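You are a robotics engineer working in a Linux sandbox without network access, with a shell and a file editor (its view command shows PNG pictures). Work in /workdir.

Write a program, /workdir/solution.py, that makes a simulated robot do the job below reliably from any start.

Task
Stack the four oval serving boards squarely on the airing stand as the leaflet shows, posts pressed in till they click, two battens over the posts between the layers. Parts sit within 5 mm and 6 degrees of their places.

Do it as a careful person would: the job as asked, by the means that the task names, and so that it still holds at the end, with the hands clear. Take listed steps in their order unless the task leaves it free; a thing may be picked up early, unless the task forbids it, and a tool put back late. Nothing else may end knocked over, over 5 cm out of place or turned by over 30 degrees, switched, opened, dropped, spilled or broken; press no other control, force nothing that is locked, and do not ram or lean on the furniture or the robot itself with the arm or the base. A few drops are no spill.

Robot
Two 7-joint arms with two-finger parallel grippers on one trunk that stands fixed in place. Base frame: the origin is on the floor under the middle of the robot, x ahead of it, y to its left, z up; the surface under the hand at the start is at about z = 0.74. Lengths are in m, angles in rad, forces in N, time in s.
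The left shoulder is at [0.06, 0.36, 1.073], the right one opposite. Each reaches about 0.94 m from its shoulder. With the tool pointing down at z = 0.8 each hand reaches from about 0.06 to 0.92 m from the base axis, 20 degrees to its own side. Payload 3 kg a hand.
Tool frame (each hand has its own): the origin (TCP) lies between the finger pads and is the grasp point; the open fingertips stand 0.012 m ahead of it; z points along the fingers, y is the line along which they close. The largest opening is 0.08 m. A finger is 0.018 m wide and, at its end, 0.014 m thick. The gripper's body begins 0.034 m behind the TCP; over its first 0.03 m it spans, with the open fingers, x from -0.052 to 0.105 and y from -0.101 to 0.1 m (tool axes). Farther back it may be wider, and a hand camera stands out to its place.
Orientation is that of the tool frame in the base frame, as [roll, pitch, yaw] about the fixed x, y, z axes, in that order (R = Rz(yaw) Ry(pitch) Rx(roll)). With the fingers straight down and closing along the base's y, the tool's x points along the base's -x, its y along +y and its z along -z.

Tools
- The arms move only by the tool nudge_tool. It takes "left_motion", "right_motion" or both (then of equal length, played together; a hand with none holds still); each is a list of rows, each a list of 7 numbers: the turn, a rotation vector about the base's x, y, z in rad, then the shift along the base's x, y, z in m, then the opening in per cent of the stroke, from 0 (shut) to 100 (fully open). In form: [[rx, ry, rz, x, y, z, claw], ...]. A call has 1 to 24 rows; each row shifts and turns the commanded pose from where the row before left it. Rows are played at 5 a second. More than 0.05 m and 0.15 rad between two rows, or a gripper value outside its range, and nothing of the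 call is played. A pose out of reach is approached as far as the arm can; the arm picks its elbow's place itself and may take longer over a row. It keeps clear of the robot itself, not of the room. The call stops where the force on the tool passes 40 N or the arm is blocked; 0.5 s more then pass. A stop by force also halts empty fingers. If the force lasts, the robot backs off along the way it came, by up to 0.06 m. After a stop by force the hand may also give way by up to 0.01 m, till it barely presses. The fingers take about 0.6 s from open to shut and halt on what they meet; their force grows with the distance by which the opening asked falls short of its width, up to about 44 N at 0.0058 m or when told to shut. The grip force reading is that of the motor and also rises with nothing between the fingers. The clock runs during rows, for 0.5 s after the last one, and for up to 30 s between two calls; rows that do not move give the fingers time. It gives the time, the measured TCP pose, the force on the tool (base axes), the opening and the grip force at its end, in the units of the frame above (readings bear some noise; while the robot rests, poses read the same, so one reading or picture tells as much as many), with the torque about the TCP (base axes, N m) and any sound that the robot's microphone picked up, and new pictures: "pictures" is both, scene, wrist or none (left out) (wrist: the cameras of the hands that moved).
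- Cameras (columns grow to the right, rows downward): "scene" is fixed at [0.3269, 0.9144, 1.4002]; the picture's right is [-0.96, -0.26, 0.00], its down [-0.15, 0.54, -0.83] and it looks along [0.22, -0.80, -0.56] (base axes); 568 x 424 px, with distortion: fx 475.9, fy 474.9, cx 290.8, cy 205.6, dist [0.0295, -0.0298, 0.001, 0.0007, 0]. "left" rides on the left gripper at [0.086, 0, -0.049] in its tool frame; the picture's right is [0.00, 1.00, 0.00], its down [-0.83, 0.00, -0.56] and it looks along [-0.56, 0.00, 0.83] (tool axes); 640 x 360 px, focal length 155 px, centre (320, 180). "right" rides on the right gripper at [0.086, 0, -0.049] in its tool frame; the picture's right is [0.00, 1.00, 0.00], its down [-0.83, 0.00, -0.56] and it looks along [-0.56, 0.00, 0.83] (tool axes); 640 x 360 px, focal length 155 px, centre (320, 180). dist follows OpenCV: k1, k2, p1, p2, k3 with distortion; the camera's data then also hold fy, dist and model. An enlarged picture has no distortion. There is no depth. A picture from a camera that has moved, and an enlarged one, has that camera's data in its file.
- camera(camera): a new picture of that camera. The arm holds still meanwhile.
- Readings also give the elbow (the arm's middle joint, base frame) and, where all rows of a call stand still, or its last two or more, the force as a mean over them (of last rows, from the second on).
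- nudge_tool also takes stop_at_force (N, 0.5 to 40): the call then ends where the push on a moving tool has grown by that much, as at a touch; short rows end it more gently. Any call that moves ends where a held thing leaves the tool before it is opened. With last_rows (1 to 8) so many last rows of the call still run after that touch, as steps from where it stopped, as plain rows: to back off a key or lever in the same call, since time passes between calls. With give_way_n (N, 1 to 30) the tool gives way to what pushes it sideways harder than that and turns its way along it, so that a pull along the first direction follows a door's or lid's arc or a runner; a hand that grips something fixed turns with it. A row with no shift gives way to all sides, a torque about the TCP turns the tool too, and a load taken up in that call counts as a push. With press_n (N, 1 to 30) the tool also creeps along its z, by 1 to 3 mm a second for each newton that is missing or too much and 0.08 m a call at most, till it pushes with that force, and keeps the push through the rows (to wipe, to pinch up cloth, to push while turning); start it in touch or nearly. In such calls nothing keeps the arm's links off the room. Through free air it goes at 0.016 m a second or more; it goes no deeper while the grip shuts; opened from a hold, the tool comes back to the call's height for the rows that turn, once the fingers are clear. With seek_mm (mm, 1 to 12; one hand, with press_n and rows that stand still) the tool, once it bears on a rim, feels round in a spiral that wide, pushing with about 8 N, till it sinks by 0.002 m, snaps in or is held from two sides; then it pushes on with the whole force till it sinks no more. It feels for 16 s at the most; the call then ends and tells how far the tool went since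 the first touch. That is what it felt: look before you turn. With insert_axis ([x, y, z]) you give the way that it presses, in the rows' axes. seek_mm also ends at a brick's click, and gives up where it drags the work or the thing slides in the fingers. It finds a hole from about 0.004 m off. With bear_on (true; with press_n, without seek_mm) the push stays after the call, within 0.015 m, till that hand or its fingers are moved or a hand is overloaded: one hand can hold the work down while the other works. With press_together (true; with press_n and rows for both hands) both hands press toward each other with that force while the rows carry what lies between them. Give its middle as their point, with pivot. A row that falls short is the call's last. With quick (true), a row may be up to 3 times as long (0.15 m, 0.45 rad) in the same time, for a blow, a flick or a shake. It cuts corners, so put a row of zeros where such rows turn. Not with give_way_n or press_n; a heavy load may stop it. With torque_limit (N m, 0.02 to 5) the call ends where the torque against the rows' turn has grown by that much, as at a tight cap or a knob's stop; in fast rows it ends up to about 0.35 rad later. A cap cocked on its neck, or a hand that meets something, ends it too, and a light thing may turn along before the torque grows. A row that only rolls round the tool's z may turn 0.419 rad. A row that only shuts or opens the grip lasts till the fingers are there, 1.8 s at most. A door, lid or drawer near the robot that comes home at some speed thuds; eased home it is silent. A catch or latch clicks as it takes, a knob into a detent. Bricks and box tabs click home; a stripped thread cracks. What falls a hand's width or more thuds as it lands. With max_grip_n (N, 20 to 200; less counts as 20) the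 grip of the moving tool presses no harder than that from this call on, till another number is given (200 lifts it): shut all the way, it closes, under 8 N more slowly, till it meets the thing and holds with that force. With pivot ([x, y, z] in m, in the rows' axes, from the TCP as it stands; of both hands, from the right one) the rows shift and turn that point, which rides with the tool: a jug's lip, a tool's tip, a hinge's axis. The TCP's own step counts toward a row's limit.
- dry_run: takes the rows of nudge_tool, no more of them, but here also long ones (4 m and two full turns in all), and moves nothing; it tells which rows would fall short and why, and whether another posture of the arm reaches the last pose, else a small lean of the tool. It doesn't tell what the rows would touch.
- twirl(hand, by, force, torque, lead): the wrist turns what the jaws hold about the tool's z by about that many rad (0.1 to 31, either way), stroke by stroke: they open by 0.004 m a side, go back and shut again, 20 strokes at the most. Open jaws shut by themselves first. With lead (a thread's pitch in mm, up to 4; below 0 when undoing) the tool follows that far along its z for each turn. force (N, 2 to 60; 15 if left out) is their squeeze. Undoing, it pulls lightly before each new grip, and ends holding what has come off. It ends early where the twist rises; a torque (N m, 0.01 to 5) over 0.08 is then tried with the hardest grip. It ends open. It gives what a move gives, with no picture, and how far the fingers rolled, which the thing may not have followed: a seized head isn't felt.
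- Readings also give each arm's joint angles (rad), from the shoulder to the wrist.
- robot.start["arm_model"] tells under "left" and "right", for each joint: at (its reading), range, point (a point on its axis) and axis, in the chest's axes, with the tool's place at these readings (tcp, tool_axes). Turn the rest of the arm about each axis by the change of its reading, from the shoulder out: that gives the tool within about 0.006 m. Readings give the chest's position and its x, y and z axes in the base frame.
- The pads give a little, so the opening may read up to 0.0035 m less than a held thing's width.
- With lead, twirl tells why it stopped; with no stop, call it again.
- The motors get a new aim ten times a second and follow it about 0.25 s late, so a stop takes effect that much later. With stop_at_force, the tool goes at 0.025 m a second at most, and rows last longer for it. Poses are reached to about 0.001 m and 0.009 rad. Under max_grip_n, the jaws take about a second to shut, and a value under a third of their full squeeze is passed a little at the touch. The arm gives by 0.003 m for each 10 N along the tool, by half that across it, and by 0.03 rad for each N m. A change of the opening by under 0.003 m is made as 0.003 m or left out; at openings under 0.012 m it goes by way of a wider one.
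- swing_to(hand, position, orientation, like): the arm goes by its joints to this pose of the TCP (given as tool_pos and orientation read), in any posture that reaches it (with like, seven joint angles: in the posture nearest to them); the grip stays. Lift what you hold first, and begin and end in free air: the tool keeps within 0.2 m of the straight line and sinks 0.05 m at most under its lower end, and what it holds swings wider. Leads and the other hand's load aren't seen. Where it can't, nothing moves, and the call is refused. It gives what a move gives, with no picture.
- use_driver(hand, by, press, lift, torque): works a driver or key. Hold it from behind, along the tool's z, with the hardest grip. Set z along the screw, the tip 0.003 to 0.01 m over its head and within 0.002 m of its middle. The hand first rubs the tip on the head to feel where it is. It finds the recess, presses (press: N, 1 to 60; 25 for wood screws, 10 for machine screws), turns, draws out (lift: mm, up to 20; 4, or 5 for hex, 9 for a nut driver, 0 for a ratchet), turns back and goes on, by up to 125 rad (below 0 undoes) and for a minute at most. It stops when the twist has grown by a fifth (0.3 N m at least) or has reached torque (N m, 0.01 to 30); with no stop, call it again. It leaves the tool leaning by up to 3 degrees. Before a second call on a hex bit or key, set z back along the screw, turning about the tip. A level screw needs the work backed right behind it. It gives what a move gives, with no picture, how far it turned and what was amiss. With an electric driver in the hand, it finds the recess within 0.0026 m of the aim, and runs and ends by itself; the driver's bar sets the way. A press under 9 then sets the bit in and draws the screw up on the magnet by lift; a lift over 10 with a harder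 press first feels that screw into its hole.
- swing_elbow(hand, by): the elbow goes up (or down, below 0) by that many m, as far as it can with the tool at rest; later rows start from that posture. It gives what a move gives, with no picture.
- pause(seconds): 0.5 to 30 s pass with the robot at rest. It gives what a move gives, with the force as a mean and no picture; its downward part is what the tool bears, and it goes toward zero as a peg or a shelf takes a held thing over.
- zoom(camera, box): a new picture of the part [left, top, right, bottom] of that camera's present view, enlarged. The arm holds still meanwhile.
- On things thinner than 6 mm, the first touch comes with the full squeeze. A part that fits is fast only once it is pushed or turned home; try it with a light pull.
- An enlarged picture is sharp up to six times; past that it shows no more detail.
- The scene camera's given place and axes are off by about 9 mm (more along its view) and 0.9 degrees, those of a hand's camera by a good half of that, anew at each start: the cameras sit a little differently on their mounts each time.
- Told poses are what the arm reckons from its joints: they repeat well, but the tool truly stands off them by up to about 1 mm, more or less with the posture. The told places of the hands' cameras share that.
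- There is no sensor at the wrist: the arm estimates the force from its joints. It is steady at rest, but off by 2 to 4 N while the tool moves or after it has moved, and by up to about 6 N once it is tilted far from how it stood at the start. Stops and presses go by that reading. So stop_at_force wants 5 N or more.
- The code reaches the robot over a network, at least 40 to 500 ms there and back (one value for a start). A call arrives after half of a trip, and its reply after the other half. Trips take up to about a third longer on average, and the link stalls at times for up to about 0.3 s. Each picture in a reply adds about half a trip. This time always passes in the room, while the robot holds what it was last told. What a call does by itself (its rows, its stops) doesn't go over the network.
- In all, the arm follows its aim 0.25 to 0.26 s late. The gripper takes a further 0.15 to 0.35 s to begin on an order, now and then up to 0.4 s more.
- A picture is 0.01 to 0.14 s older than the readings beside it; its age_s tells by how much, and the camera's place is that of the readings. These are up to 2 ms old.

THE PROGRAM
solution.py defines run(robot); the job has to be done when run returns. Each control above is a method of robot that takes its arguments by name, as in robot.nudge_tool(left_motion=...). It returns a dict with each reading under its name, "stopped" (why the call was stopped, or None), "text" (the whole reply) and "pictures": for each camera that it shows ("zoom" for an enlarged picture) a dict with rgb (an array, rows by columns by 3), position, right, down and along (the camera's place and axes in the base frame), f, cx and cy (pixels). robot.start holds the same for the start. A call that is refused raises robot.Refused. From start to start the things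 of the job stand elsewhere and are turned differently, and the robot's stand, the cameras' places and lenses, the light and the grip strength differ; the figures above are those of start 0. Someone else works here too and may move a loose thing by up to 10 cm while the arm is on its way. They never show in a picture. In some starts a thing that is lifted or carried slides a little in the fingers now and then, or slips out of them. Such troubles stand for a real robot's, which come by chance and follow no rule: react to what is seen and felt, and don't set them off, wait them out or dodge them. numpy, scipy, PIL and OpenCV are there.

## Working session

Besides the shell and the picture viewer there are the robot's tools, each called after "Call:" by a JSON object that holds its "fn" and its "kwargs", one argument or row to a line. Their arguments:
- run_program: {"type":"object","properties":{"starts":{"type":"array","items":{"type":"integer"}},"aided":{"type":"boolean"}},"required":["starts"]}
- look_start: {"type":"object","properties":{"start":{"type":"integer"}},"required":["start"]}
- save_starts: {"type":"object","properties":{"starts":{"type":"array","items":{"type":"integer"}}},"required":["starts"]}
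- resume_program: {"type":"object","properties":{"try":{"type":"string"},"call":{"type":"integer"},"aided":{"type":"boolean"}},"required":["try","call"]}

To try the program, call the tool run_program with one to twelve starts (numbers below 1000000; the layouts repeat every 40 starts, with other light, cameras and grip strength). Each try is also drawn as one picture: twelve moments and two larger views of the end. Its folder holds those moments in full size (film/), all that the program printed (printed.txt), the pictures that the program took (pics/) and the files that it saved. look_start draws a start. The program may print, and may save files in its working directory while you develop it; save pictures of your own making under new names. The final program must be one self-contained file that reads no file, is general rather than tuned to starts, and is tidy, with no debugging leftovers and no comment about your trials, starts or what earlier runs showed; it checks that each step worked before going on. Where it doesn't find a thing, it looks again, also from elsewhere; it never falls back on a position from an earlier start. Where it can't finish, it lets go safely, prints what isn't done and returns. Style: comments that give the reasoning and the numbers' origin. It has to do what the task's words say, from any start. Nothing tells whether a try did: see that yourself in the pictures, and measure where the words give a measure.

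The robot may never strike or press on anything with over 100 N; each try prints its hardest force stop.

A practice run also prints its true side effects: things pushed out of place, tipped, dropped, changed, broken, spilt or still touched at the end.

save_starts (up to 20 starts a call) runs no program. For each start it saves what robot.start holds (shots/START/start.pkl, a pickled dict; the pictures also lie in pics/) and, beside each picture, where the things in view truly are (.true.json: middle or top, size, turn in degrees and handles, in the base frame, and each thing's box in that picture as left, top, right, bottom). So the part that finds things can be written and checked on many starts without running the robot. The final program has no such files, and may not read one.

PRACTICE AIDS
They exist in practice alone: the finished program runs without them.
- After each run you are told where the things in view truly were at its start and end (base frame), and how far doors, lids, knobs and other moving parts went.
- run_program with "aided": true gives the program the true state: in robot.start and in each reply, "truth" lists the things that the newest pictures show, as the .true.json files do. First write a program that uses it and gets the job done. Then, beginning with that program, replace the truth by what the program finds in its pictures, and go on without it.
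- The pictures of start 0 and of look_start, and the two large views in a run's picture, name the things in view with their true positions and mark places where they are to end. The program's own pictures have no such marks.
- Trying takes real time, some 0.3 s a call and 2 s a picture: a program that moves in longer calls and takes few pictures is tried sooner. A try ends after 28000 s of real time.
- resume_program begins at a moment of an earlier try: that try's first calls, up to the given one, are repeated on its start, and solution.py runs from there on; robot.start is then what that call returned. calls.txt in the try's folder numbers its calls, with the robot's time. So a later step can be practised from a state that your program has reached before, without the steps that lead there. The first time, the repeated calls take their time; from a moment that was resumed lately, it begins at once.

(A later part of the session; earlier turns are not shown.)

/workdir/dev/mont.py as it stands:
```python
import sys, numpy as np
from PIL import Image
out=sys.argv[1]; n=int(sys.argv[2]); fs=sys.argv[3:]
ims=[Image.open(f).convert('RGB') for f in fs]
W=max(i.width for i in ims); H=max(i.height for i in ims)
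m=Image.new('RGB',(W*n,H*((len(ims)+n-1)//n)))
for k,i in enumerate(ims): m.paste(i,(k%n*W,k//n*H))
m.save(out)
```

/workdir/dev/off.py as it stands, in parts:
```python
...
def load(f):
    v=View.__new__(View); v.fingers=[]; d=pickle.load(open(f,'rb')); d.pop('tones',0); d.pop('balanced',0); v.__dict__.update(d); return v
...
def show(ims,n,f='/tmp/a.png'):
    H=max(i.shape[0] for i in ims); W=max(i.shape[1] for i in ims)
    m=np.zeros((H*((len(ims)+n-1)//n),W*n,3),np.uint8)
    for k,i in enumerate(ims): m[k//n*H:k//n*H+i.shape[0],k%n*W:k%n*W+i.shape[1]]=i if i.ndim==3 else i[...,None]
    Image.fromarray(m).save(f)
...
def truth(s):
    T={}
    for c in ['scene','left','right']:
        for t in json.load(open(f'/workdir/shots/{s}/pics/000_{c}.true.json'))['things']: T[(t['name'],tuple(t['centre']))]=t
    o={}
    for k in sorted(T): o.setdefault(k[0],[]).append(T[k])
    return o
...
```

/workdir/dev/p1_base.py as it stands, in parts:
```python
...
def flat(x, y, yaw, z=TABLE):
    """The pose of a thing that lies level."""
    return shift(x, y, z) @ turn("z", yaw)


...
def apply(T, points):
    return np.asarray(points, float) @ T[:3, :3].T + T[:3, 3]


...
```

```bash
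cd /workdir && cat dev/p5_find.py dev/dbg.py dev/mk.sh dev/off.py
```

```text
# ----------------------------------------------------------------------------
# Finding things. Colours are in units of the table's grey.
# ----------------------------------------------------------------------------
def is_blue(colour):
    return (colour[..., 2] > 1.12 * colour[..., 0]) & (colour[..., 2] > 0.25)


def is_pale_wood(colour):
    return (colour[..., 0] > 1.3 * colour[..., 2]) & (colour[..., 1] > 0.68 * colour[..., 0]) & (colour[..., 0] > 0.6)


# Kinds of hole: the height of the rim, the diameter and the material round it.
SOCKET = TABLE + RAIL_TOP, SOCKET_D, is_blue
BATTEN_HOLE = TABLE + BATTEN[2], BATTEN_HOLE_D, is_pale_wood


def peaks(score, floor, size):
    """Indices of the local maxima above a floor, the highest first."""
    score = score.astype(np.float32)
    found = np.argwhere((score > floor) & (score == cv2.dilate(score, np.ones((size, size), np.uint8))))
    return [tuple(index) for index in found[np.argsort(-score[tuple(found.T)])]]


def dark_spots(view, z, diameter, is_material):
    """Middles of round dark spots of this diameter in a material whose top is at height z."""
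    grid = level_grid(flat(0.58, view.pose[1, 3], 0, z), 0.38, 0.42, diameter / 8)
    image = view.sample(view.balanced, grid)
    radius = np.hypot(*np.mgrid[-7:8, -7:8])
    disc, rim = (np.float32(m) / m.sum() for m in (radius < 3, (radius > 4.7) & (radius < 6.3)))
    beside = cv2.filter2D(image, -1, rim)
    light = image.sum(2)
    # Against the dimmest part of the rim, so that edges and corners give nothing.
    dimmest = cv2.erode(cv2.GaussianBlur(light, (0, 0), 0.8), np.uint8(rim > 0))
    depth = (dimmest - cv2.filter2D(light, -1, disc)) / (beside.sum(2) + 0.05) * is_material(beside)
    return [grid[index] for index in peaks(depth, 0.12, 9)[:40]]


def hole_middle(view, guess, diameter):
    """The middle of a level round hole near the guess, from its rim; None if there is no such rim."""
    light = view.balanced.sum(2)
    out = ring(1, 0)
    middle = np.array(guess, float)
    for reach in (0.6, 0.4, 0.25):
        radii = diameter / 2 * np.linspace(1 - reach, 1 + reach, 61)
        profiles = view.sample(light, middle + out[:, None] * radii[:, None])
        rise = np.maximum(np.gradient(cv2.GaussianBlur(profiles, (7, 1), 0), axis=1), 0)
        rise = np.maximum(rise - 0.6 * rise.max(1, keepdims=True), 0) + 1e-9
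        rim = rise @ radii / rise.sum(1)
        fit = least_squares(lambda p: out[:, :2] @ p[:2] + p[2] - rim, [0, 0, diameter / 2], loss="cauchy", f_scale=2e-4)
        middle[:2] += fit.x[:2]
    round_enough = np.percentile(np.abs(fit.fun), 70) < 0.0005 and abs(2 * fit.x[2] / diameter - 1) < 0.15
    return middle if round_enough else None


def round_holes(view, z, diameter, is_material):
    middles = [hole_middle(view, spot, diameter) for spot in dark_spots(view, z, diameter, is_material)]
    return [middle for middle in middles if middle is not None]


def find_stand(view):
    """The empty stand, from its square of sockets; the outline then tells which way the rails run."""
    spots = np.array(dark_spots(view, *SOCKET))
    best, most = None, 0.4
    for a, b in permutations(spots, 2):
        side = np.cross(UP, b - a)
        if abs(norm(side) - HOLE_X - HOLE_Y) < 0.012 and all(
                norm(spots - corner - side, axis=1).min() < 0.012 for corner in (a, b)):
            guess = flat(*(a + b + side)[:2] / 2, direction(b - a))
            pose, share = fit_shape([view], STAND_SHAPE, guess, [0.003, 0.003, 0, 0, 0, 0.03], [0.006, 0.003])
            if share > most:
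                best, most = pose, share
    return best


def find_posts(views):
    """Posts that stand in the holder: pale upright stripes that end at the right height in all views."""
    grid = level_grid(flat(0.66, 0.12, 0, POST_FOOT + POST_LEN), 0.3, 0.4, 0.002)
    scores = []
    for view in views:
        side = np.cross(UP, grid - view.pose[:3, 3])
        side *= 0.011 / norm(side, axis=2, keepdims=True)

        def stripe(z):
            left, middle, right = (view.sample(view.tones["pale"], grid + z * UP + s * side) for s in (-1, 0, 1))
            return np.clip((middle - np.maximum(left, right)) / 0.2, 0, 1)

        scores.append(np.mean([stripe(z) for z in np.linspace(-0.008, -0.07, 6)], 0) - 0.5 * stripe(0.014))
    posts = []
    for index in peaks(cv2.GaussianBlur(np.min(scores, 0), (0, 0), 1.5), 0.3, 15)[:10]:
        pose, share = fit_post(views, flat(*grid[index][:2], 0, POST_FOOT))
        if share > 0.4 and all(apart(pose, other) > 0.025 for other in posts):
            posts.append(pose)
    return posts


def fit_post(views, guess):
    """A post in the holder, from its upper part, which shows against the table."""
    return fit_shape(views, post_shape(0.06), guess, [0.005, 0.005, 0, 0, 0, 0], [0.008, 0.004, 0.002])


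def find_battens(view):
    """Battens that lie on the table, the nearest first: pairs of holes with pale wood between them."""
    spots = dark_spots(view, *BATTEN_HOLE)
    battens = []
    for a, b in combinations(spots, 2):
        if abs(norm(b - a) - 2 * HOLE_Y) < 0.008:
            guess = flat(*(a + b)[:2] / 2, direction(b - a), TABLE + BATTEN[2] / 2)
            strip = level_grid(guess @ shift(z=BATTEN[2] / 2), 0.07, 0.007, 0.007)
            if is_pale_wood(view.sample(view.balanced, strip)).mean() > 0.9:
                pose, share = fit_batten(view, guess)
                if share > 0.4:
                    battens.append(pose)
    return sorted(battens, key=lambda pose: pose[0, 3])


def fit_batten(view, guess):
    return fit_shape([view], BATTEN_SHAPE, guess, [0.003, 0.003, 0, 0, 0, 0.03], [0.005, 0.0025, 0.0015])


def room_behind(view, batten):
    """How far the leaflet's white foot is from a batten's middle line, on the side away from the robot."""
    away = flat(*batten[:2, 3], wrap(direction(batten[:2, 1]), 180))
    colours = view.sample(view.balanced, level_grid(away, 0.12, 0.06, 0.002))
    neutral = (colours[..., 0] < 1.2 * colours[..., 2]) & (colours[..., 2] > 0.3)
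    if not neutral[:, :60].any():
        return 0.12
    white = neutral & (colours[..., 2] > 1.35 * np.median(colours[:, :60, 2][neutral[:, :60]]))
    beyond = np.nonzero(white[:, 68:].mean(0) > 0.25)[0]
    return 0.016 + 0.002 * beyond[0] if len(beyond) > 2 else 0.12


def on_edge(x, y, yaw):
    """A board in the rack: its y is up, and its large face looks to the right of the yaw."""
    return flat(x, y, yaw, RACK_MIDDLE) @ turn("x", 90)


def find_boards(views):
    """Boards on edge in the rack, the nearest first. A board's middle plane is dark wood in every
    view, and the air beside it and beyond its ends is not."""
    cell, reach = 0.003, 64
    grid = level_grid(flat(0.62, 0.42, 0, RACK_MIDDLE), 0.42, 0.42, cell)
    slices = []
    for height, half in ((0.068, 0.07), (0.05, 0.125), (0.02, 0.148)):
        darkness = [view.sample(view.tones["dark"], grid + height * UP, outside=-1) for view in views]
        slices.append((np.clip((np.min(darkness, 0) + 0.55) / 0.25, 0, 1), half))
    y, x = np.mgrid[-reach:reach + 1, -reach:reach + 1] * cell
    yaws, scores = np.arange(-180, 0, 2.0), []
    for yaw in np.radians(yaws):
        along, across = np.abs(x * np.cos(yaw) + y * np.sin(yaw)), np.abs(y * np.cos(yaw) - x * np.sin(yaw))
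        score = 0
        for dark, half in slices:
            wood = (along < half) & (across < 0.004)
            sides = (along < half) & (np.abs(across - RACK_PITCH / 2) < 0.004)
            ends = (np.abs(along - 0.18) < 0.01) & (across < 0.004)
            score += cv2.filter2D(dark, -1, np.float32(wood / wood.sum() - 0.4 * sides / sides.sum() - 0.2 * ends / ends.sum()))
        scores.append(score / len(slices))
    boards = []
    for index in peaks(np.max(scores, 0), 0.55, 7)[:16]:
        guess = on_edge(*grid[index][:2], yaws[np.argmax([score[index] for score in scores])])
        if all(abs(apply(inv(other), guess[:3, 3])[2]) > 0.04 for other in boards):
            boards.append(guess)
    return sorted(boards, key=lambda pose: pose[0, 3])


def fit_board_on_edge(view, guess):
    return fit_shape([view], BOARD_SHAPE, guess, [0.01, 0, 0.006, 0.005, 0.05, 0], [0.014, 0.007, 0.003, 0.002])


import pickle as _pk
from PIL import Image as _Im
def keep(name, view, **extra):
    _Im.fromarray(view.rgb).save(name + '.png')
    _pk.dump(dict(view.__dict__, tones={}, **extra), open(name + '.pkl', 'wb'))
_play = Arm.play
_log = open('log.txt', 'a')
def log(*a, **k):
    print(*a, file=_log, flush=True, **k)
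def _logged(self, rows, **o):
    r = _play(self, rows, **o)
    known = ('left_', 'right_', 'chest', 'time_s', 'left joints allow', 'right joints allow')
    extra = [l for l in r['text'].split('\n') if not l.startswith(known)]
    log(f"{r['time_s']:.1f}", self.side[0], len(rows), o or '', 'p', r[self.side + '_tool_pos'], 'F', r[self.side + '_ft_force'], 'T', r[self.side + '_torque'],
        'op', r[self.side + '_opening'], r[self.side + '_grip_force'], 'q', np.round(self.joints, 2).tolist(), extra or '')
    return r
Arm.play = _logged
np.set_printoptions(precision=4, suppress=True, linewidth=200)
#!/bin/sh
# experiment build: library + debug hooks + one experiment
cd /workdir; cat dev/p[0-9]_*.py dev/dbg.py "$@" > solution.py; python3 -m py_compile solution.py
import pickle,glob,json,sys,time,types
for _p in sorted(glob.glob('/workdir/dev/p[0-9]_*.py')): exec(compile(open(_p).read(),_p,'exec'))
from PIL import Image
np.set_printoptions(precision=4,suppress=True,linewidth=200)
def load(f):
    v=View.__new__(View); v.fingers=[]; d=pickle.load(open(f,'rb')); d.pop('tones',0); d.pop('balanced',0); v.__dict__.update(d); return v
def draw(v,shape,k=1,gamma=1):
    im=cv2.resize((255*(v.rgb/255.)**gamma).astype(np.uint8),None,fx=k,fy=k,interpolation=cv2.INTER_CUBIC)
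    P,N,C=outline(v,shape+v.fingers)
    for u in v.project(P): cv2.circle(im,tuple(np.round((u+.5)*k-.5).astype(int)),0 if k==1 else 1,(0,255,0),-1)
    return im
def show(ims,n,f='/tmp/a.png'):
    H=max(i.shape[0] for i in ims); W=max(i.shape[1] for i in ims)
    m=np.zeros((H*((len(ims)+n-1)//n),W*n,3),np.uint8)
    for k,i in enumerate(ims): m[k//n*H:k//n*H+i.shape[0],k%n*W:k%n*W+i.shape[1]]=i if i.ndim==3 else i[...,None]
    Image.fromarray(m).save(f)
def start(s): return pickle.load(open(f'/workdir/shots/{s}/start.pkl','rb'))
def start_view(s,side):
    S=start(s); e=Eye(Arm(None,side,S),S['pictures'][side]); v=View(S['pictures'][side],e); e.learn_grey(v); return v
def truth(s):
    T={}
    for c in ['scene','left','right']:
        for t in json.load(open(f'/workdir/shots/{s}/pics/000_{c}.true.json'))['things']: T[(t['name'],tuple(t['centre']))]=t
    o={}
    for k in sorted(T): o.setdefault(k[0],[]).append(T[k])
    return o
exec(open('/workdir/dev/chain.py').read())
```

```bash
cd /workdir && cat dev/e4.py dev/e5.py && cat dev/chain.py
```

```text
def viewpoint(eye, target, yaw, lean, distance, above=15):
    T = hand_down([0,0,0], yaw, lean); C = T @ eye.mount @ turn('x', above)
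    return shift(*(np.array(target) - C[:3,3] - distance*C[:3,2])) @ T
def around(p, r, z0=0, z1=0):
    return np.array(p)+box((-r,r),(-r,r),(z0,z1))
def bring(arm, local, target, tol=0.00015):
    for _ in range(4):
        miss = target - apply(arm.pose, local)
        log('      miss', miss*1000)
        if np.linalg.norm(miss[:2]) < tol and abs(miss[2]) < 0.0006: return
        arm.move(shift(*miss) @ arm.aim)
def run(robot):
    R=dict(robot.start); L=Arm(robot,'left',R); Rt=Arm(robot,'right',R)
    eye=Eye(L,R['pictures']['left'])
    def go(a,*T,**k):
        s=a.move(*T,**k); w,d=between(T[-1],a.pose); log('   err',d*1000,np.degrees(w),s); return s
    go(Rt,hand_down([.45,-.4,1.1]))
    go(L,at_height(L.aim,1.08),hand_down([.6,.13,1.08],0,10))
    v=eye.look(); keep('first',v); four=find_sockets(v); log(four)
    c=four.mean(0); S=[]
    for i,(yaw,lean,d) in enumerate([(0,10,.27),(80,0,.27),(80,30,.3),(-80,0,.27),(-80,30,.3),(0,30,.3)]):
        go(L,viewpoint(eye,c,yaw,lean,d))
        v=eye.look(apply(shift(*c),(four-c)*1.2)); f=find_sockets(v); log(f is not None)
        if f is not None: S.append((v,f))
    m,P,res=calibrate(S); eye.mount_error=m
    log(m,P,res*1000,sep='\n')
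    stand,mis=fit_level_pose(CORNERS,P); log(stand,yaw_of(stand),mis)
    log(robot.dry_run(left_motion=[[0,0,0,.1,0,0,100],[0,0,0,.5,0,0,100]]))
    log(robot.dry_run(left_motion=[[0,0,0,.01,0,0,100],[0,0,1,0,0,0,100]]))
    posts=sorted([t['centre'] for t in robot.start['truth'] if t['name']=='corner post'],key=lambda p:-p[1])
    for i,y in enumerate((-.1,.1)):
        go(L,hand_down([.72,np.mean(posts,0)[1]+y,1.02],0,25)); keep(f'hold{i}',eye.look())
    holes=sockets_of(stand)
    for k,(p,h) in enumerate(zip(posts,holes[[3,2,0,1]])):
        lean=15
        G=hand_down([p[0],p[1],.888],0,lean)
        go(L,shift(z=.1)@G,shift(z=.05)@G,gaps=[.05,.03])
        keep(f'pre{k}',eye.look(around([p[0],p[1],0],.02,.75,.92)))
        go(L,G,step=.015)
        L.grip(0)
        held=inv(L.pose)@shift(p[0],p[1],.747)
        go(L,shift(z=.03)@G,step=.01)
        go(L,shift(z=.19)@G)
        yaw=np.degrees(np.arctan2(h[1]-.36,h[0]-.06))
        over=lambda d,z: flat(h[0],h[1],yaw,h[2]+z)@shift(x=d)@inv(held)
        go(L,at_height(over(.012,0),1.08),over(.012,.04)); go(L,over(.012,.005),step=.012)
        full=eye.look(); v=eye.look(around(h,.016,0,.02)); keep(f'ov{k}',v,tool=L.pose,hole=h,held=held); keep(f'ow{k}',full)
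        hole=hole_middle(v,h,SOCKET_D); log('hole',(hole-h)*1000); h=hole
        mid=shift(z=.141)
        pose_of=lambda q: L.pose@held@mid@twist([*q,0])@inv(mid)
        q,share=fit_shape([full,v],POST_SHAPE,pose_of,[.002,.001,.001,.01,.02],[.004,.002,.001])
        log('post',q*1000,share); held=inv(L.pose)@pose_of(q)
        go(L,over(0,.003),step=.01)
        for attempt in range(5):
            bring(L,held[:3,3],h+[0,0,.002])
            s=go(L,shift(z=-.009)@L.aim,step=.002,stop_at_force=6)
            tip=apply(L.pose,held[:3,3]); log('tip',(tip-h)*1000)
            if tip[2]<h[2]-.004: break
            v=eye.look(around(h,.016,0,.02)); keep(f'on{k}_{attempt}',v,tool=L.pose,hole=h,held=held)
            base=at_height(L.pose@held,h[2])
            q,share=fit_shape([v],POST_SHAPE,lambda q:shift(q[0],q[1])@base,[.002,.002],[.002,.001])
            held=inv(L.pose)@shift(q[0],q[1])@base; log('contact',q*1000,share,(apply(L.pose,held[:3,3])-h)*1000)
            go(L,shift(z=.003)@L.aim)
        print(k,'attempts',attempt+1)
        s=go(L,shift(z=-.018)@L.aim,step=.002,stop_at_force=28)
        log('tip',(apply(L.pose,held[:3,3])-h)*1000)
        L.grip(.04); go(L,shift(z=.1)@L.aim)
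    L.grip(.08)
    go(L,viewpoint(eye,c,0,10,.33)); keep('all',eye.look())
    log('STATE',m.tolist(),stand.tolist())
def run(robot):
    R,L,Rt,le,re,stand=setup(robot)
    b=[.496,.423,.832]; yaw=-101
    B=flat(b[0],b[1],yaw,b[2])@turn('x',90)       # y up, z toward the robot
    G=hand_down(apply(B,[.03,.055,0]),yaw+180)
    go(L,at_height(L.aim,1.1))
    go(L,at_height(G,1.1),at_height(G,.96),gaps=[.08,.034]); keep('pre',le.look())
    go(Rt,hand_down([.58,-.2,1.1],90,0))
    go(L,G,step=.015,stop_at_force=8)
    L.grip(0); keep('held',le.look())
    held=inv(L.pose)@B
    go(L,shift(z=.08)@G,step=.015); go(L,at_height(G,1.1),step=.03)
    def lay(theta,z): return stand@shift(0,.06,z)@turn('x',-theta)@shift(0,-.06,.009)@turn('z',180)
    Gl=lay(22,.042)@inv(held)
    p=[.55,.2,1.1]
    go(L,hand_down(p,yaw+90),hand_down(p,yaw),step=.03)
    go(L,at_height(Gl,1.05),step=.03)
    go(L,shift(z=.11)@Gl,step=.02)
    near=around([.58,.04,0],.13,.76,.95)
    keep('r1',re.look(near),tool=L.pose,held=held)
    s=go(L,shift(z=-.004)@Gl,step=.005,stop_at_force=7)
    keep('r2',re.look(near),tool=L.pose,held=held); scene(robot,'s2',[190,130,370,265]); keep('l2',le.look())
    go(L,L.aim,L.aim,L.aim,L.aim,L.aim,L.aim,gaps=[.02,.03,.04,.05,.065,.08])
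    keep('r3',re.look(near)); scene(robot,'s3',[190,130,370,265]); keep('l3',le.look())
    back=-stand[:3,1]
    go(L,shift(*back*.025)@L.aim,step=.004,stop_at_force=10)
    keep('r4',re.look(near)); scene(robot,'s4',[190,130,370,265]); keep('l4',le.look())
    go(L,shift(*back*.035)@L.aim,step=.004,stop_at_force=10)
    keep('r5',re.look(near)); scene(robot,'s5',[190,130,370,265]); keep('l5',le.look())
    go(L,shift(*back*.03)@L.aim); go(L,at_height(L.aim,1.08))
class Chain:
    """Forward and inverse kinematics of one arm, from the model that the robot gives."""

    def __init__(self, model, chest):
        self.rest = np.array(model["at"])
        self.low, self.high = np.array(model["range"]).T
        self.points = apply(chest, model["point"])
        axes = np.array(model["axis"]) @ chest[:3, :3].T
        self.axes = axes / np.linalg.norm(axes, axis=1, keepdims=True)
        tool = shift(*model["tcp"])
        tool[:3, :3] = Rotation.from_matrix(np.array(model["tool_axes"]).T).as_matrix()
        self.tool = chest @ tool

    def forward(self, q):
        """Tool poses, joint places and joint axes for a batch of postures."""
        T = np.tile(np.eye(4), (len(q), 1, 1))
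        points, axes = [], []
        for j, (point, axis) in enumerate(zip(self.points, self.axes)):
            points.append(T[:, :3, :3] @ point + T[:, :3, 3])
            axes.append(T[:, :3, :3] @ axis)
            step = np.tile(np.eye(4), (len(q), 1, 1))
            step[:, :3, :3] = Rotation.from_rotvec(np.outer(q[:, j] - self.rest[j], axis)).as_matrix()
            step[:, :3, 3] = point - step[:, :3, :3] @ point
            T = T @ step
        return T @ self.tool, np.stack(points, 1), np.stack(axes, 1)

    def solve(self, goal, seeds, margin=0.06, rounds=60):
        """Those postures, found from the seeds, that reach the goal clear of the joints' limits."""
        q = np.array(seeds, float)
        for _ in range(rounds):
            T, points, axes = self.forward(q)
            error = np.hstack([goal[:3, 3] - T[:, :3, 3], 0.3 * Rotation.from_matrix(
                goal[:3, :3] @ T[:, :3, :3].transpose(0, 2, 1)).as_rotvec()])
            reached = np.linalg.norm(error, axis=1) < 3e-4
            if reached.all():
                break
            J = np.concatenate([np.cross(axes, T[:, None, :3, 3] - points), 0.3 * axes], 2)
            step = (J @ np.linalg.solve(J.transpose(0, 2, 1) @ J + 2e-4 * np.eye(6), error[..., None]))[..., 0]
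            step /= np.maximum(1, np.abs(step).max(1, keepdims=True) / 0.3)
            q = np.clip(q + step, self.low + margin, self.high - margin)
        return q[reached]
```

View /workdir/start0/pics/000_scene.png

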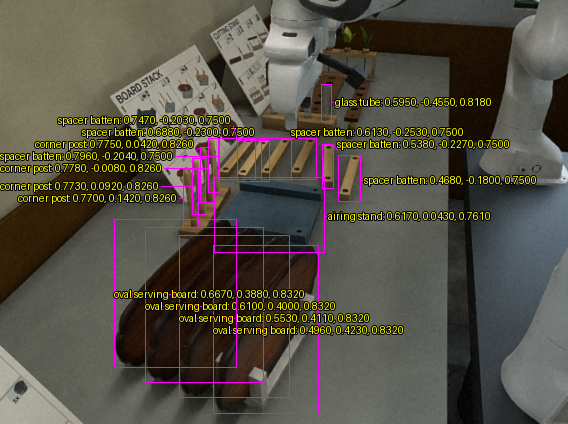

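```bash
cd /workdir && python3 -c "
import json
for c in ['scene']:
    d=json.load(open(f'shots/0/pics/000_{c}.true.json'))
    for t in d['things']: print({k:v for k,v in t.items() if k!='box'})
    print([k for k in d])
"; ls runs/011_start0 runs/011_start0/film; tail -5 runs/011_start0/calls.txt
```

```text
{'name': 'airing stand', 'centre': [0.617, 0.043, 0.761], 'size': [0.22, 0.21, 0.042], 'yaw': -89.0, 'tilt': 0, 'foot_top_z': [0.74, 0.782]}
{'name': 'oval serving board', 'centre': [0.496, 0.423, 0.832], 'size': [0.32, 0.154, 0.018], 'yaw': -101.0, 'tilt': 89, 'foot_top_z': [0.755, 0.909]}
{'name': 'spacer batten', 'centre': [0.468, -0.18, 0.75], 'size': [0.026, 0.208, 0.02], 'yaw': -179.0, 'tilt': 0, 'foot_top_z': [0.74, 0.76]}
{'name': 'spacer batten', 'centre': [0.538, -0.227, 0.75], 'size': [0.026, 0.208, 0.02], 'yaw': -169.0, 'tilt': 0, 'foot_top_z': [0.74, 0.76]}
{'name': 'oval serving board', 'centre': [0.553, 0.411, 0.832], 'size': [0.32, 0.154, 0.018], 'yaw': -101.0, 'tilt': 89, 'foot_top_z': [0.755, 0.909]}
{'name': 'spacer batten', 'centre': [0.613, -0.253, 0.75], 'size': [0.026, 0.208, 0.02], 'yaw': -178.0, 'tilt': 0, 'foot_top_z': [0.74, 0.76]}
{'name': 'spacer batten', 'centre': [0.688, -0.23, 0.75], 'size': [0.026, 0.208, 0.02], 'yaw': 180.0, 'tilt': 0, 'foot_top_z': [0.74, 0.76]}
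{'name': 'oval serving board', 'centre': [0.61, 0.4, 0.832], 'size': [0.32, 0.154, 0.018], 'yaw': -101.0, 'tilt': 89, 'foot_top_z': [0.755, 0.909]}
{'name': 'spacer batten', 'centre': [0.747, -0.203, 0.75], 'size': [0.026, 0.208, 0.02], 'yaw': -180.0, 'tilt': 0, 'foot_top_z': [0.74, 0.76]}
{'name': 'spacer batten', 'centre': [0.796, -0.204, 0.75], 'size': [0.026, 0.208, 0.02], 'yaw': 179.0, 'tilt': 0, 'foot_top_z': [0.74, 0.76]}
{'name': 'oval serving board', 'centre': [0.667, 0.388, 0.832], 'size': [0.32, 0.154, 0.018], 'yaw': -101.0, 'tilt': 89, 'foot_top_z': [0.755, 0.909]}
{'name': 'corner post', 'centre': [0.77, 0.142, 0.826], 'size': [0.014, 0.014, 0.159], 'yaw': 93.0, 'tilt': 0, 'foot_top_z': [0.747, 0.906]}
{'name': 'corner post', 'centre': [0.773, 0.092, 0.826], 'size': [0.014, 0.014, 0.159], 'yaw': 93.0, 'tilt': 0, 'foot_top_z': [0.747, 0.906]}
{'name': 'corner post', 'centre': [0.775, 0.042, 0.826], 'size': [0.014, 0.014, 0.159], 'yaw': 93.0, 'tilt': 0, 'foot_top_z': [0.747, 0.906]}
{'name': 'corner post', 'centre': [0.778, -0.008, 0.826], 'size': [0.014, 0.014, 0.159], 'yaw': 93.0, 'tilt': 0, 'foot_top_z': [0.747, 0.906]}
{'name': 'glass tube', 'centre': [0.595, -0.455, 0.818], 'size': [0.025, 0.025, 0.145], 'yaw': 90.0, 'tilt': 0, 'foot_top_z': [0.746, 0.891]}
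['time_s', 'things']
runs/011_start0:
calls.txt
film
film.png
held.pkl
held.png
l2.pkl
l2.png
l3.pkl
l3.png
l4.pkl
l4.png
l5.pkl
l5.png
log.txt
pics
pre.pkl
pre.png
printed.txt
r1.pkl
r1.png
r2.pkl
r2.png
r3.pkl
r3.png
r4.pkl
r4.png
r5.pkl
r5.png
s2.png
s3.png
s4.png
s5.png
solution.py

runs/011_start0/film:
00_120s.png
01_127s.png
02_127s.png
03_134s.png
04_144s.png
05_144s.png
06_153s.png
07_153s.png
08_161s.png
09_170s.png
10_170s.png
11_170s.png
129 166.8 s zoom
130 167.0 s zoom
131 167.3 s camera
132 168.2 s nudge_tool
133 170.3 s nudge_tool
```

```bash
cd /workdir && cat dev/e6.py dev/e7.py dev/x0.py; ls runs/003_start4 runs/004_start4 runs/005_start0 runs/013_start0; cat runs/013_start0/log.txt | cut -c1-260 | tail -30
```

```text
def run(robot):
    R,L,Rt,le,re,stand=setup(robot)
    go(Rt,hand_down([.45,-.45,1.1],0,0))
    go(L,hand_down([.55,.1,1.1],0,0))
    for i,(p,yw,ln) in enumerate([([.66,.04,1.0],0,0),([.68,.04,1.1],0,-10),([.62,.0,1.05],-90,0)]):
        go(L,hand_down(p,yw,ln)); keep(f'top{i}',le.look(apply(stand,box((-.18,.18),(-.1,.1),(.04,.06)))));keep(f'topf{i}',le.look())
    for k,(b,yaw,sx,off) in enumerate([([.468,-.18],-89,-1,.045),([.538,-.227],-79,1,.0)]):
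        B=flat(*b,yaw,.75)
        G=hand_down(apply(B,[-off,0,.009]),yaw,0 if k==0 else -20)
        go(L,at_height(L.aim,1.05),at_height(G,1.05),at_height(G,.85),gaps=[.08,.08,.04]); keep(f'pre{k}',le.look())
        go(L,at_height(G,.79)); go(L,G,step=.01,stop_at_force=8); L.grip(0); held=inv(L.pose)@B
        go(L,at_height(G,.8),step=.015); go(L,at_height(G,1.0))
        on=lambda z: stand@shift(sx*HOLE_X,0,z)@turn('z',90)@inv(held)
        go(L,on(.25)); go(L,on(.205),step=.02); keep(f'ov{k}',le.look(),tool=L.pose,held=held)
        keep(f'oz{k}',le.look(apply(stand,around([sx*HOLE_X,-HOLE_Y,.2],.025,-.03,.02))),tool=L.pose,held=held)
        go(L,on(.17),step=.004,stop_at_force=6); keep(f'in{k}',le.look())
        go(L,on(.07),step=.005,stop_at_force=6); keep(f'dn{k}',le.look()); scene(robot,f's{k}',[190,130,370,265])
        log('batten z',(L.pose@held)[2,3])
        go(L,shift(z=.002)@L.aim); L.grip(.04)
        go(L,at_height(L.aim,1.02),step=.02); scene(robot,f'e{k}',[190,130,370,265])
def run(robot):
    R,L,Rt,le,re,stand=setup(robot)
    go(Rt,hand_down([.4,-.45,1.1],0,0))
    go(L,hand_down([.55,.1,1.1],0,0))
    def where():
        r=robot.camera(camera='scene')
        log([(t['name'][:6],t['centre'],t['yaw']) for t in r['truth'] if t['name']=='airing stand' or 'serving' in t['name'] and t['centre'][1]<.2])
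    for k,(n,d) in enumerate([(8,(0,.008,0)),(15,(0,.008,0)),(15,(.006,0,0)),(22,(-.006,-.008,0)),(15,(0,0,4))]):
        G=hand_down([.617,.043,.8+.012],-89)
        go(L,at_height(G,.98),shift(z=.008)@G,gaps=[.08,.08])
        L.play([[0]*6+[100]]*2+[[0,0,np.radians(d[2])/5,d[0]/5,d[1]/5,0,100]]*5+[[0]*6+[100]]*2,press_n=n)
        L.aim=L.pose; go(L,shift(z=.03)@L.aim); L.play([[0]*6+[100]]); 
        go(L,at_height(L.aim,.98)); where()
def viewpoint(eye, target, yaw, lean, distance, above=15):
    T = hand_down([0,0,0], yaw, lean); C = T @ eye.mount @ turn('x', above)
    return shift(*(np.array(target) - C[:3,3] - distance*C[:3,2])) @ T
def around(p, r, z0=0, z1=0):
    return np.array(p)+box((-r,r),(-r,r),(z0,z1))
def go(a,*T,**k):
    s=a.move(*T,**k); w,d=between(T[-1],a.pose); log('   err',d*1000,np.degrees(w),s); return s
def scene(robot,name,box_=None):
    r=robot.zoom(camera='scene',box=box_)['pictures']['zoom'] if box_ else robot.camera(camera='scene')['pictures']['scene']
    _Im.fromarray(np.asarray(r['rgb'])).save(name+'.png')
def setup(robot):
    R=dict(robot.start); L=Arm(robot,'left',R); Rt=Arm(robot,'right',R)
    le=Eye(L,robot.camera(camera='left')['pictures']['left']); re=Eye(Rt,robot.camera(camera='right')['pictures']['right'])
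    le.mount_error=np.array([0.00497,0.00149,0.00335,-0.00179,0.00225,0.00137])
    return R,L,Rt,le,re,flat(.6158,.0437,-88.92)
runs/003_start4:
calls.txt
film
film.png
pics
printed.txt
solution.py

runs/004_start4:
boards.png
calls.txt
film
film.png
l1.png
l2.png
leaf.png
leaf1.png
leaf2.png
leaf3.png
leaf4.png
pics
posts.png
printed.txt
solution.py

runs/005_start0:
bat.pkl
bat.png
batz.pkl
batz.png
boards.pkl
boards.png
boards2.pkl
boards2.png
boards2z.pkl
boards2z.png
boardsz.pkl
boardsz.png
calls.txt
film
film.png
fing.pkl
fing.png
grip.pkl
grip.png
grip2.pkl
grip2.png
grip2z.pkl
grip2z.png
grip3z.pkl
grip3z.png
gripz.pkl
gripz.png
hole0.pkl
hole0.png
hole1.pkl
hole1.png
hole2.pkl
hole2.png
hole3.pkl
hole3.png
pics
posts.pkl
posts.png
printed.txt
solution.py
stand.pkl
stand.png
standz.pkl
standz.png

runs/013_start0:
calls.txt
film
film.png
log.txt
pics
printed.txt
solution.py
194.0 l 4  p [0.6164, 0.0528, 0.9712] F [-0.6, 0.1, -0.5] T [0.1, 0.06, 0.11] op 0.0799 0.1 q [0.22, 0.38, 0.32, 1.84, -0.15, 0.95, -0.95] 
   err [-1.   4.4 -8.8] [ 0.4021 -0.0612 -0.0573] None
[('airing', [0.617, 0.043, 0.761], -89.0), ('oval s', [0.618, 0.045, 0.791], 91.0)]
195.6 l 5  p [0.6163, 0.0469, 0.8125] F [1.3, -0.6, 3.6] T [0.27, 0.33, 0.06] op 0.0797 0.0 q [0.27, 0.66, 0.25, 1.86, -0.26, 0.66, -0.88] 
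   err [-0.7  3.9 -7.5] [ 0.2307 -0.0874 -0.0718] None
198.0 l 9 {'press_n': 15} p [0.6228, 0.0462, 0.8124] F [-3.9, 0.8, 14.7] T [0.06, 0.24, -0.02] op 0.0799 0.5 q [0.27, 0.67, 0.26, 1.83, -0.26, 0.67, -0.89] 
198.8 l 1  p [0.6216, 0.0479, 0.8331] F [0.4, -1.4, -1.4] T [0.27, 0.1, 0.0] op 0.0799 0.0 q [0.26, 0.63, 0.26, 1.85, -0.25, 0.7, -0.89] 
   err [-1.2  1.7 -9.3] [ 0.2316 -0.1686 -0.0003] None
199.6 l 1  p [0.6217, 0.0476, 0.8346] F [-0.1, -1.4, -1.3] T [0.24, 0.11, -0.08] op 0.0799 0.0 q [0.26, 0.62, 0.27, 1.85, -0.25, 0.7, -0.89] 
200.9 l 4  p [0.6215, 0.0476, 0.9723] F [1.1, -0.9, -1.5] T [0.09, 0.18, -0.05] op 0.0799 0.1 q [0.21, 0.4, 0.33, 1.81, -0.16, 0.96, -0.95] 
   err [-1.3  1.4 -7.7] [ 0.2316 -0.1686 -0.0003] None
[('airing', [0.617, 0.043, 0.761], -89.0), ('oval s', [0.618, 0.045, 0.791], 91.0)]
202.6 l 5  p [0.616, 0.0438, 0.8125] F [-0.9, 1.3, 3.6] T [0.25, 0.05, 0.17] op 0.0797 0.1 q [0.27, 0.66, 0.26, 1.85, -0.27, 0.67, -0.87] 
   err [-1.   0.8 -7.5] [ 0.2861  0.0279 -0.1861] None
205.0 l 9 {'press_n': 22} p [0.614, 0.0379, 0.8124] F [1.4, 7.9, 21.2] T [0.11, 0.61, 0.0] op 0.0796 0.0 q [0.27, 0.67, 0.26, 1.84, -0.27, 0.67, -0.86] 
205.8 l 1  p [0.6096, 0.0361, 0.8309] F [-0.1, -2.2, -0.2] T [0.4, 0.08, -0.04] op 0.0799 0.0 q [0.27, 0.62, 0.28, 1.86, -0.26, 0.69, -0.86] 
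   err [ -4.4  -1.8 -11.5] [ 0.1719  0.0024 -0.    ] None
206.6 l 1  p [0.6095, 0.0361, 0.8311] F [-0.2, -2.3, -0.2] T [0.43, 0.09, -0.05] op 0.0799 0.0 q [0.27, 0.62, 0.28, 1.86, -0.26, 0.7, -0.86] 
207.9 l 4  p [0.6092, 0.0365, 0.9692] F [0.1, -1.4, -1.1] T [0.31, 0.18, -0.02] op 0.0799 0.0 q [0.22, 0.39, 0.34, 1.83, -0.16, 0.95, -0.92] 
   err [ -4.8  -1.4 -10.8] [ 0.1719  0.0024 -0.    ] None
[('airing', [0.617, 0.043, 0.761], -89.0), ('oval s', [0.618, 0.044, 0.791], 91.0)]
209.6 l 5  p [0.6144, 0.0418, 0.8125] F [0.6, 1.7, 9.4] T [0.02, 0.43, 0.02] op 0.0796 0.0 q [0.26, 0.66, 0.27, 1.85, -0.27, 0.67, -0.85] 
   err [-2.6 -1.2 -7.5] [ 0.1725 -0.0305  0.2721] None
212.0 l 9 {'press_n': 15} p [0.615, 0.0417, 0.8123] F [-2.7, 3.2, 16.3] T [0.2, 0.11, -0.18] op 0.0797 0.1 q [0.27, 0.66, 0.26, 1.85, -0.26, 0.66, -0.81] 
212.8 l 1  p [0.6131, 0.0413, 0.8346] F [0.1, -1.2, -1.0] T [0.21, 0.02, -0.04] op 0.0799 0.0 q [0.27, 0.61, 0.27, 1.87, -0.25, 0.7, -0.8] 
   err [-1.9 -0.4 -7.7] [ 0.3    -0.147   0.7448] None
213.6 l 1  p [0.6131, 0.041, 0.835] F [0.0, -1.4, -0.7] T [0.22, 0.01, -0.03] op 0.0799 0.1 q [0.27, 0.61, 0.27, 1.86, -0.25, 0.7, -0.8] 
214.9 l 4  p [0.6127, 0.0414, 0.9726] F [0.4, -1.0, -0.1] T [0.19, 0.25, -0.17] op 0.0799 0.1 q [0.22, 0.39, 0.33, 1.83, -0.16, 0.95, -0.86] 
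   err [-2.3 -0.3 -7.4] [ 0.3046 -0.2044  0.6301] None
[('airing', [0.617, 0.043, 0.761], -89.0), ('oval s', [0.618, 0.044, 0.791], 91.0)]
```

```bash
cd /workdir && python3 dev/mont.py /tmp/a.png 2 runs/004_start4/leaf1.png runs/004_start4/leaf2.png runs/004_start4/leaf3.png runs/004_start4/leaf4.png; python3 dev/mont.py /tmp/b.png 2 runs/011_start0/r1.png runs/011_start0/r2.png runs/011_start0/r3.png runs/011_start0/r5.png
```

```text
(no output)
```

View /tmp/a.png

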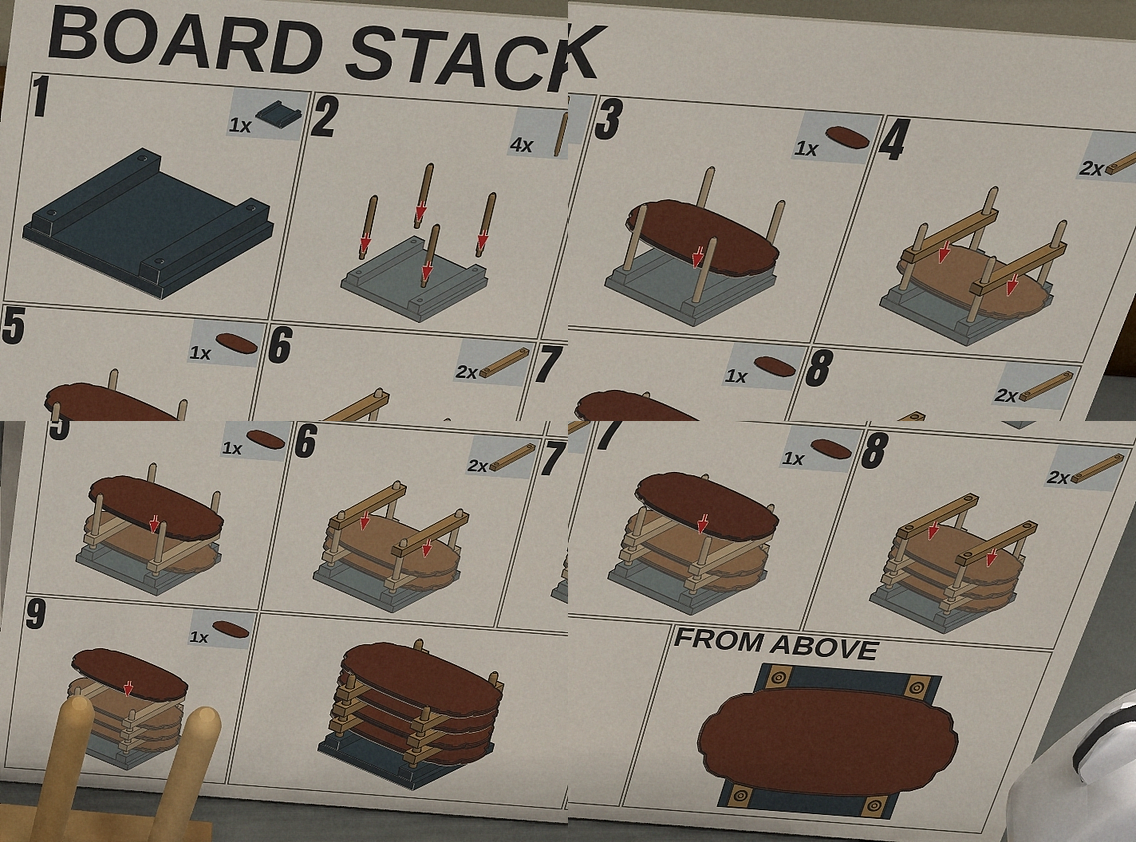

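View /tmp/b.png

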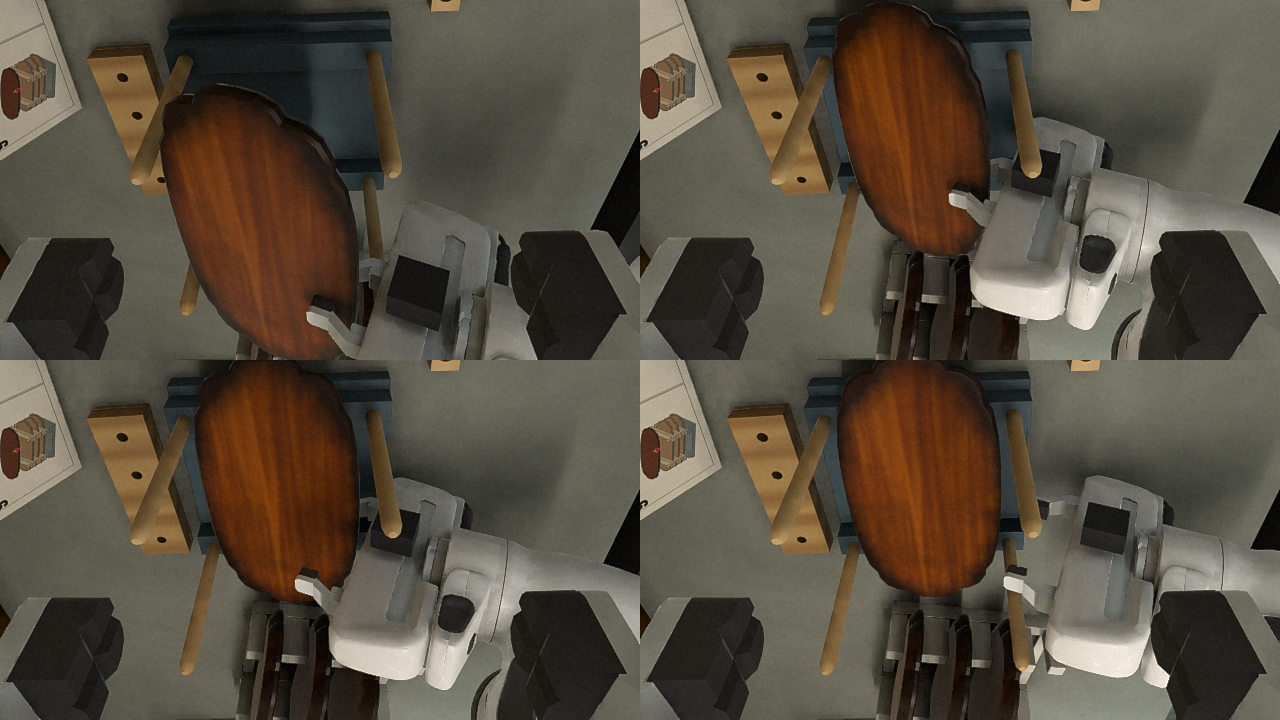

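```bash
cd /workdir && cat > /tmp/plot.py <<'E'
exec(open('/workdir/dev/off.py').read())
ims=[]
for s in [1,28,10,4,15,18,39,19,8,13,33,0]:
    t=truth(s); im=np.full((380,400,3),255,np.uint8)
    px=lambda p:(int(200-(p[1]-.1)*290),int(360-(p[0]-.0)*330*.88))
    for name,col in [('airing stand',(0,0,255)),('oval serving board',(120,40,0)),('spacer batten',(200,150,0)),('corner post',(255,0,0)),('glass tube',(0,180,0))]:
        for o in t.get(name,[]):
            sx,sy=o['size'][:2]
            if 'board' in name: sy=.018
            P=apply(flat(*o['centre'][:2],o['yaw']),[[-sx/2,-sy/2,0],[sx/2,-sy/2,0],[sx/2,sy/2,0],[-sx/2,sy/2,0]])
            cv2.polylines(im,[np.array([px(p) for p in P])],True,col,1)
    for y in (.36,-.36): cv2.circle(im,px((.06,y)),4,(0,0,0),-1); cv2.circle(im,px((.06,y)),int(.807*290),(200,200,200),1)
    cv2.putText(im,f"{s} {t['airing stand'][0]['yaw']}",(5,20),0,.6,(0,0,0)); ims.append(im)
show(ims,4)
E
python3 /tmp/plot.py
```

```text
(no output)
```

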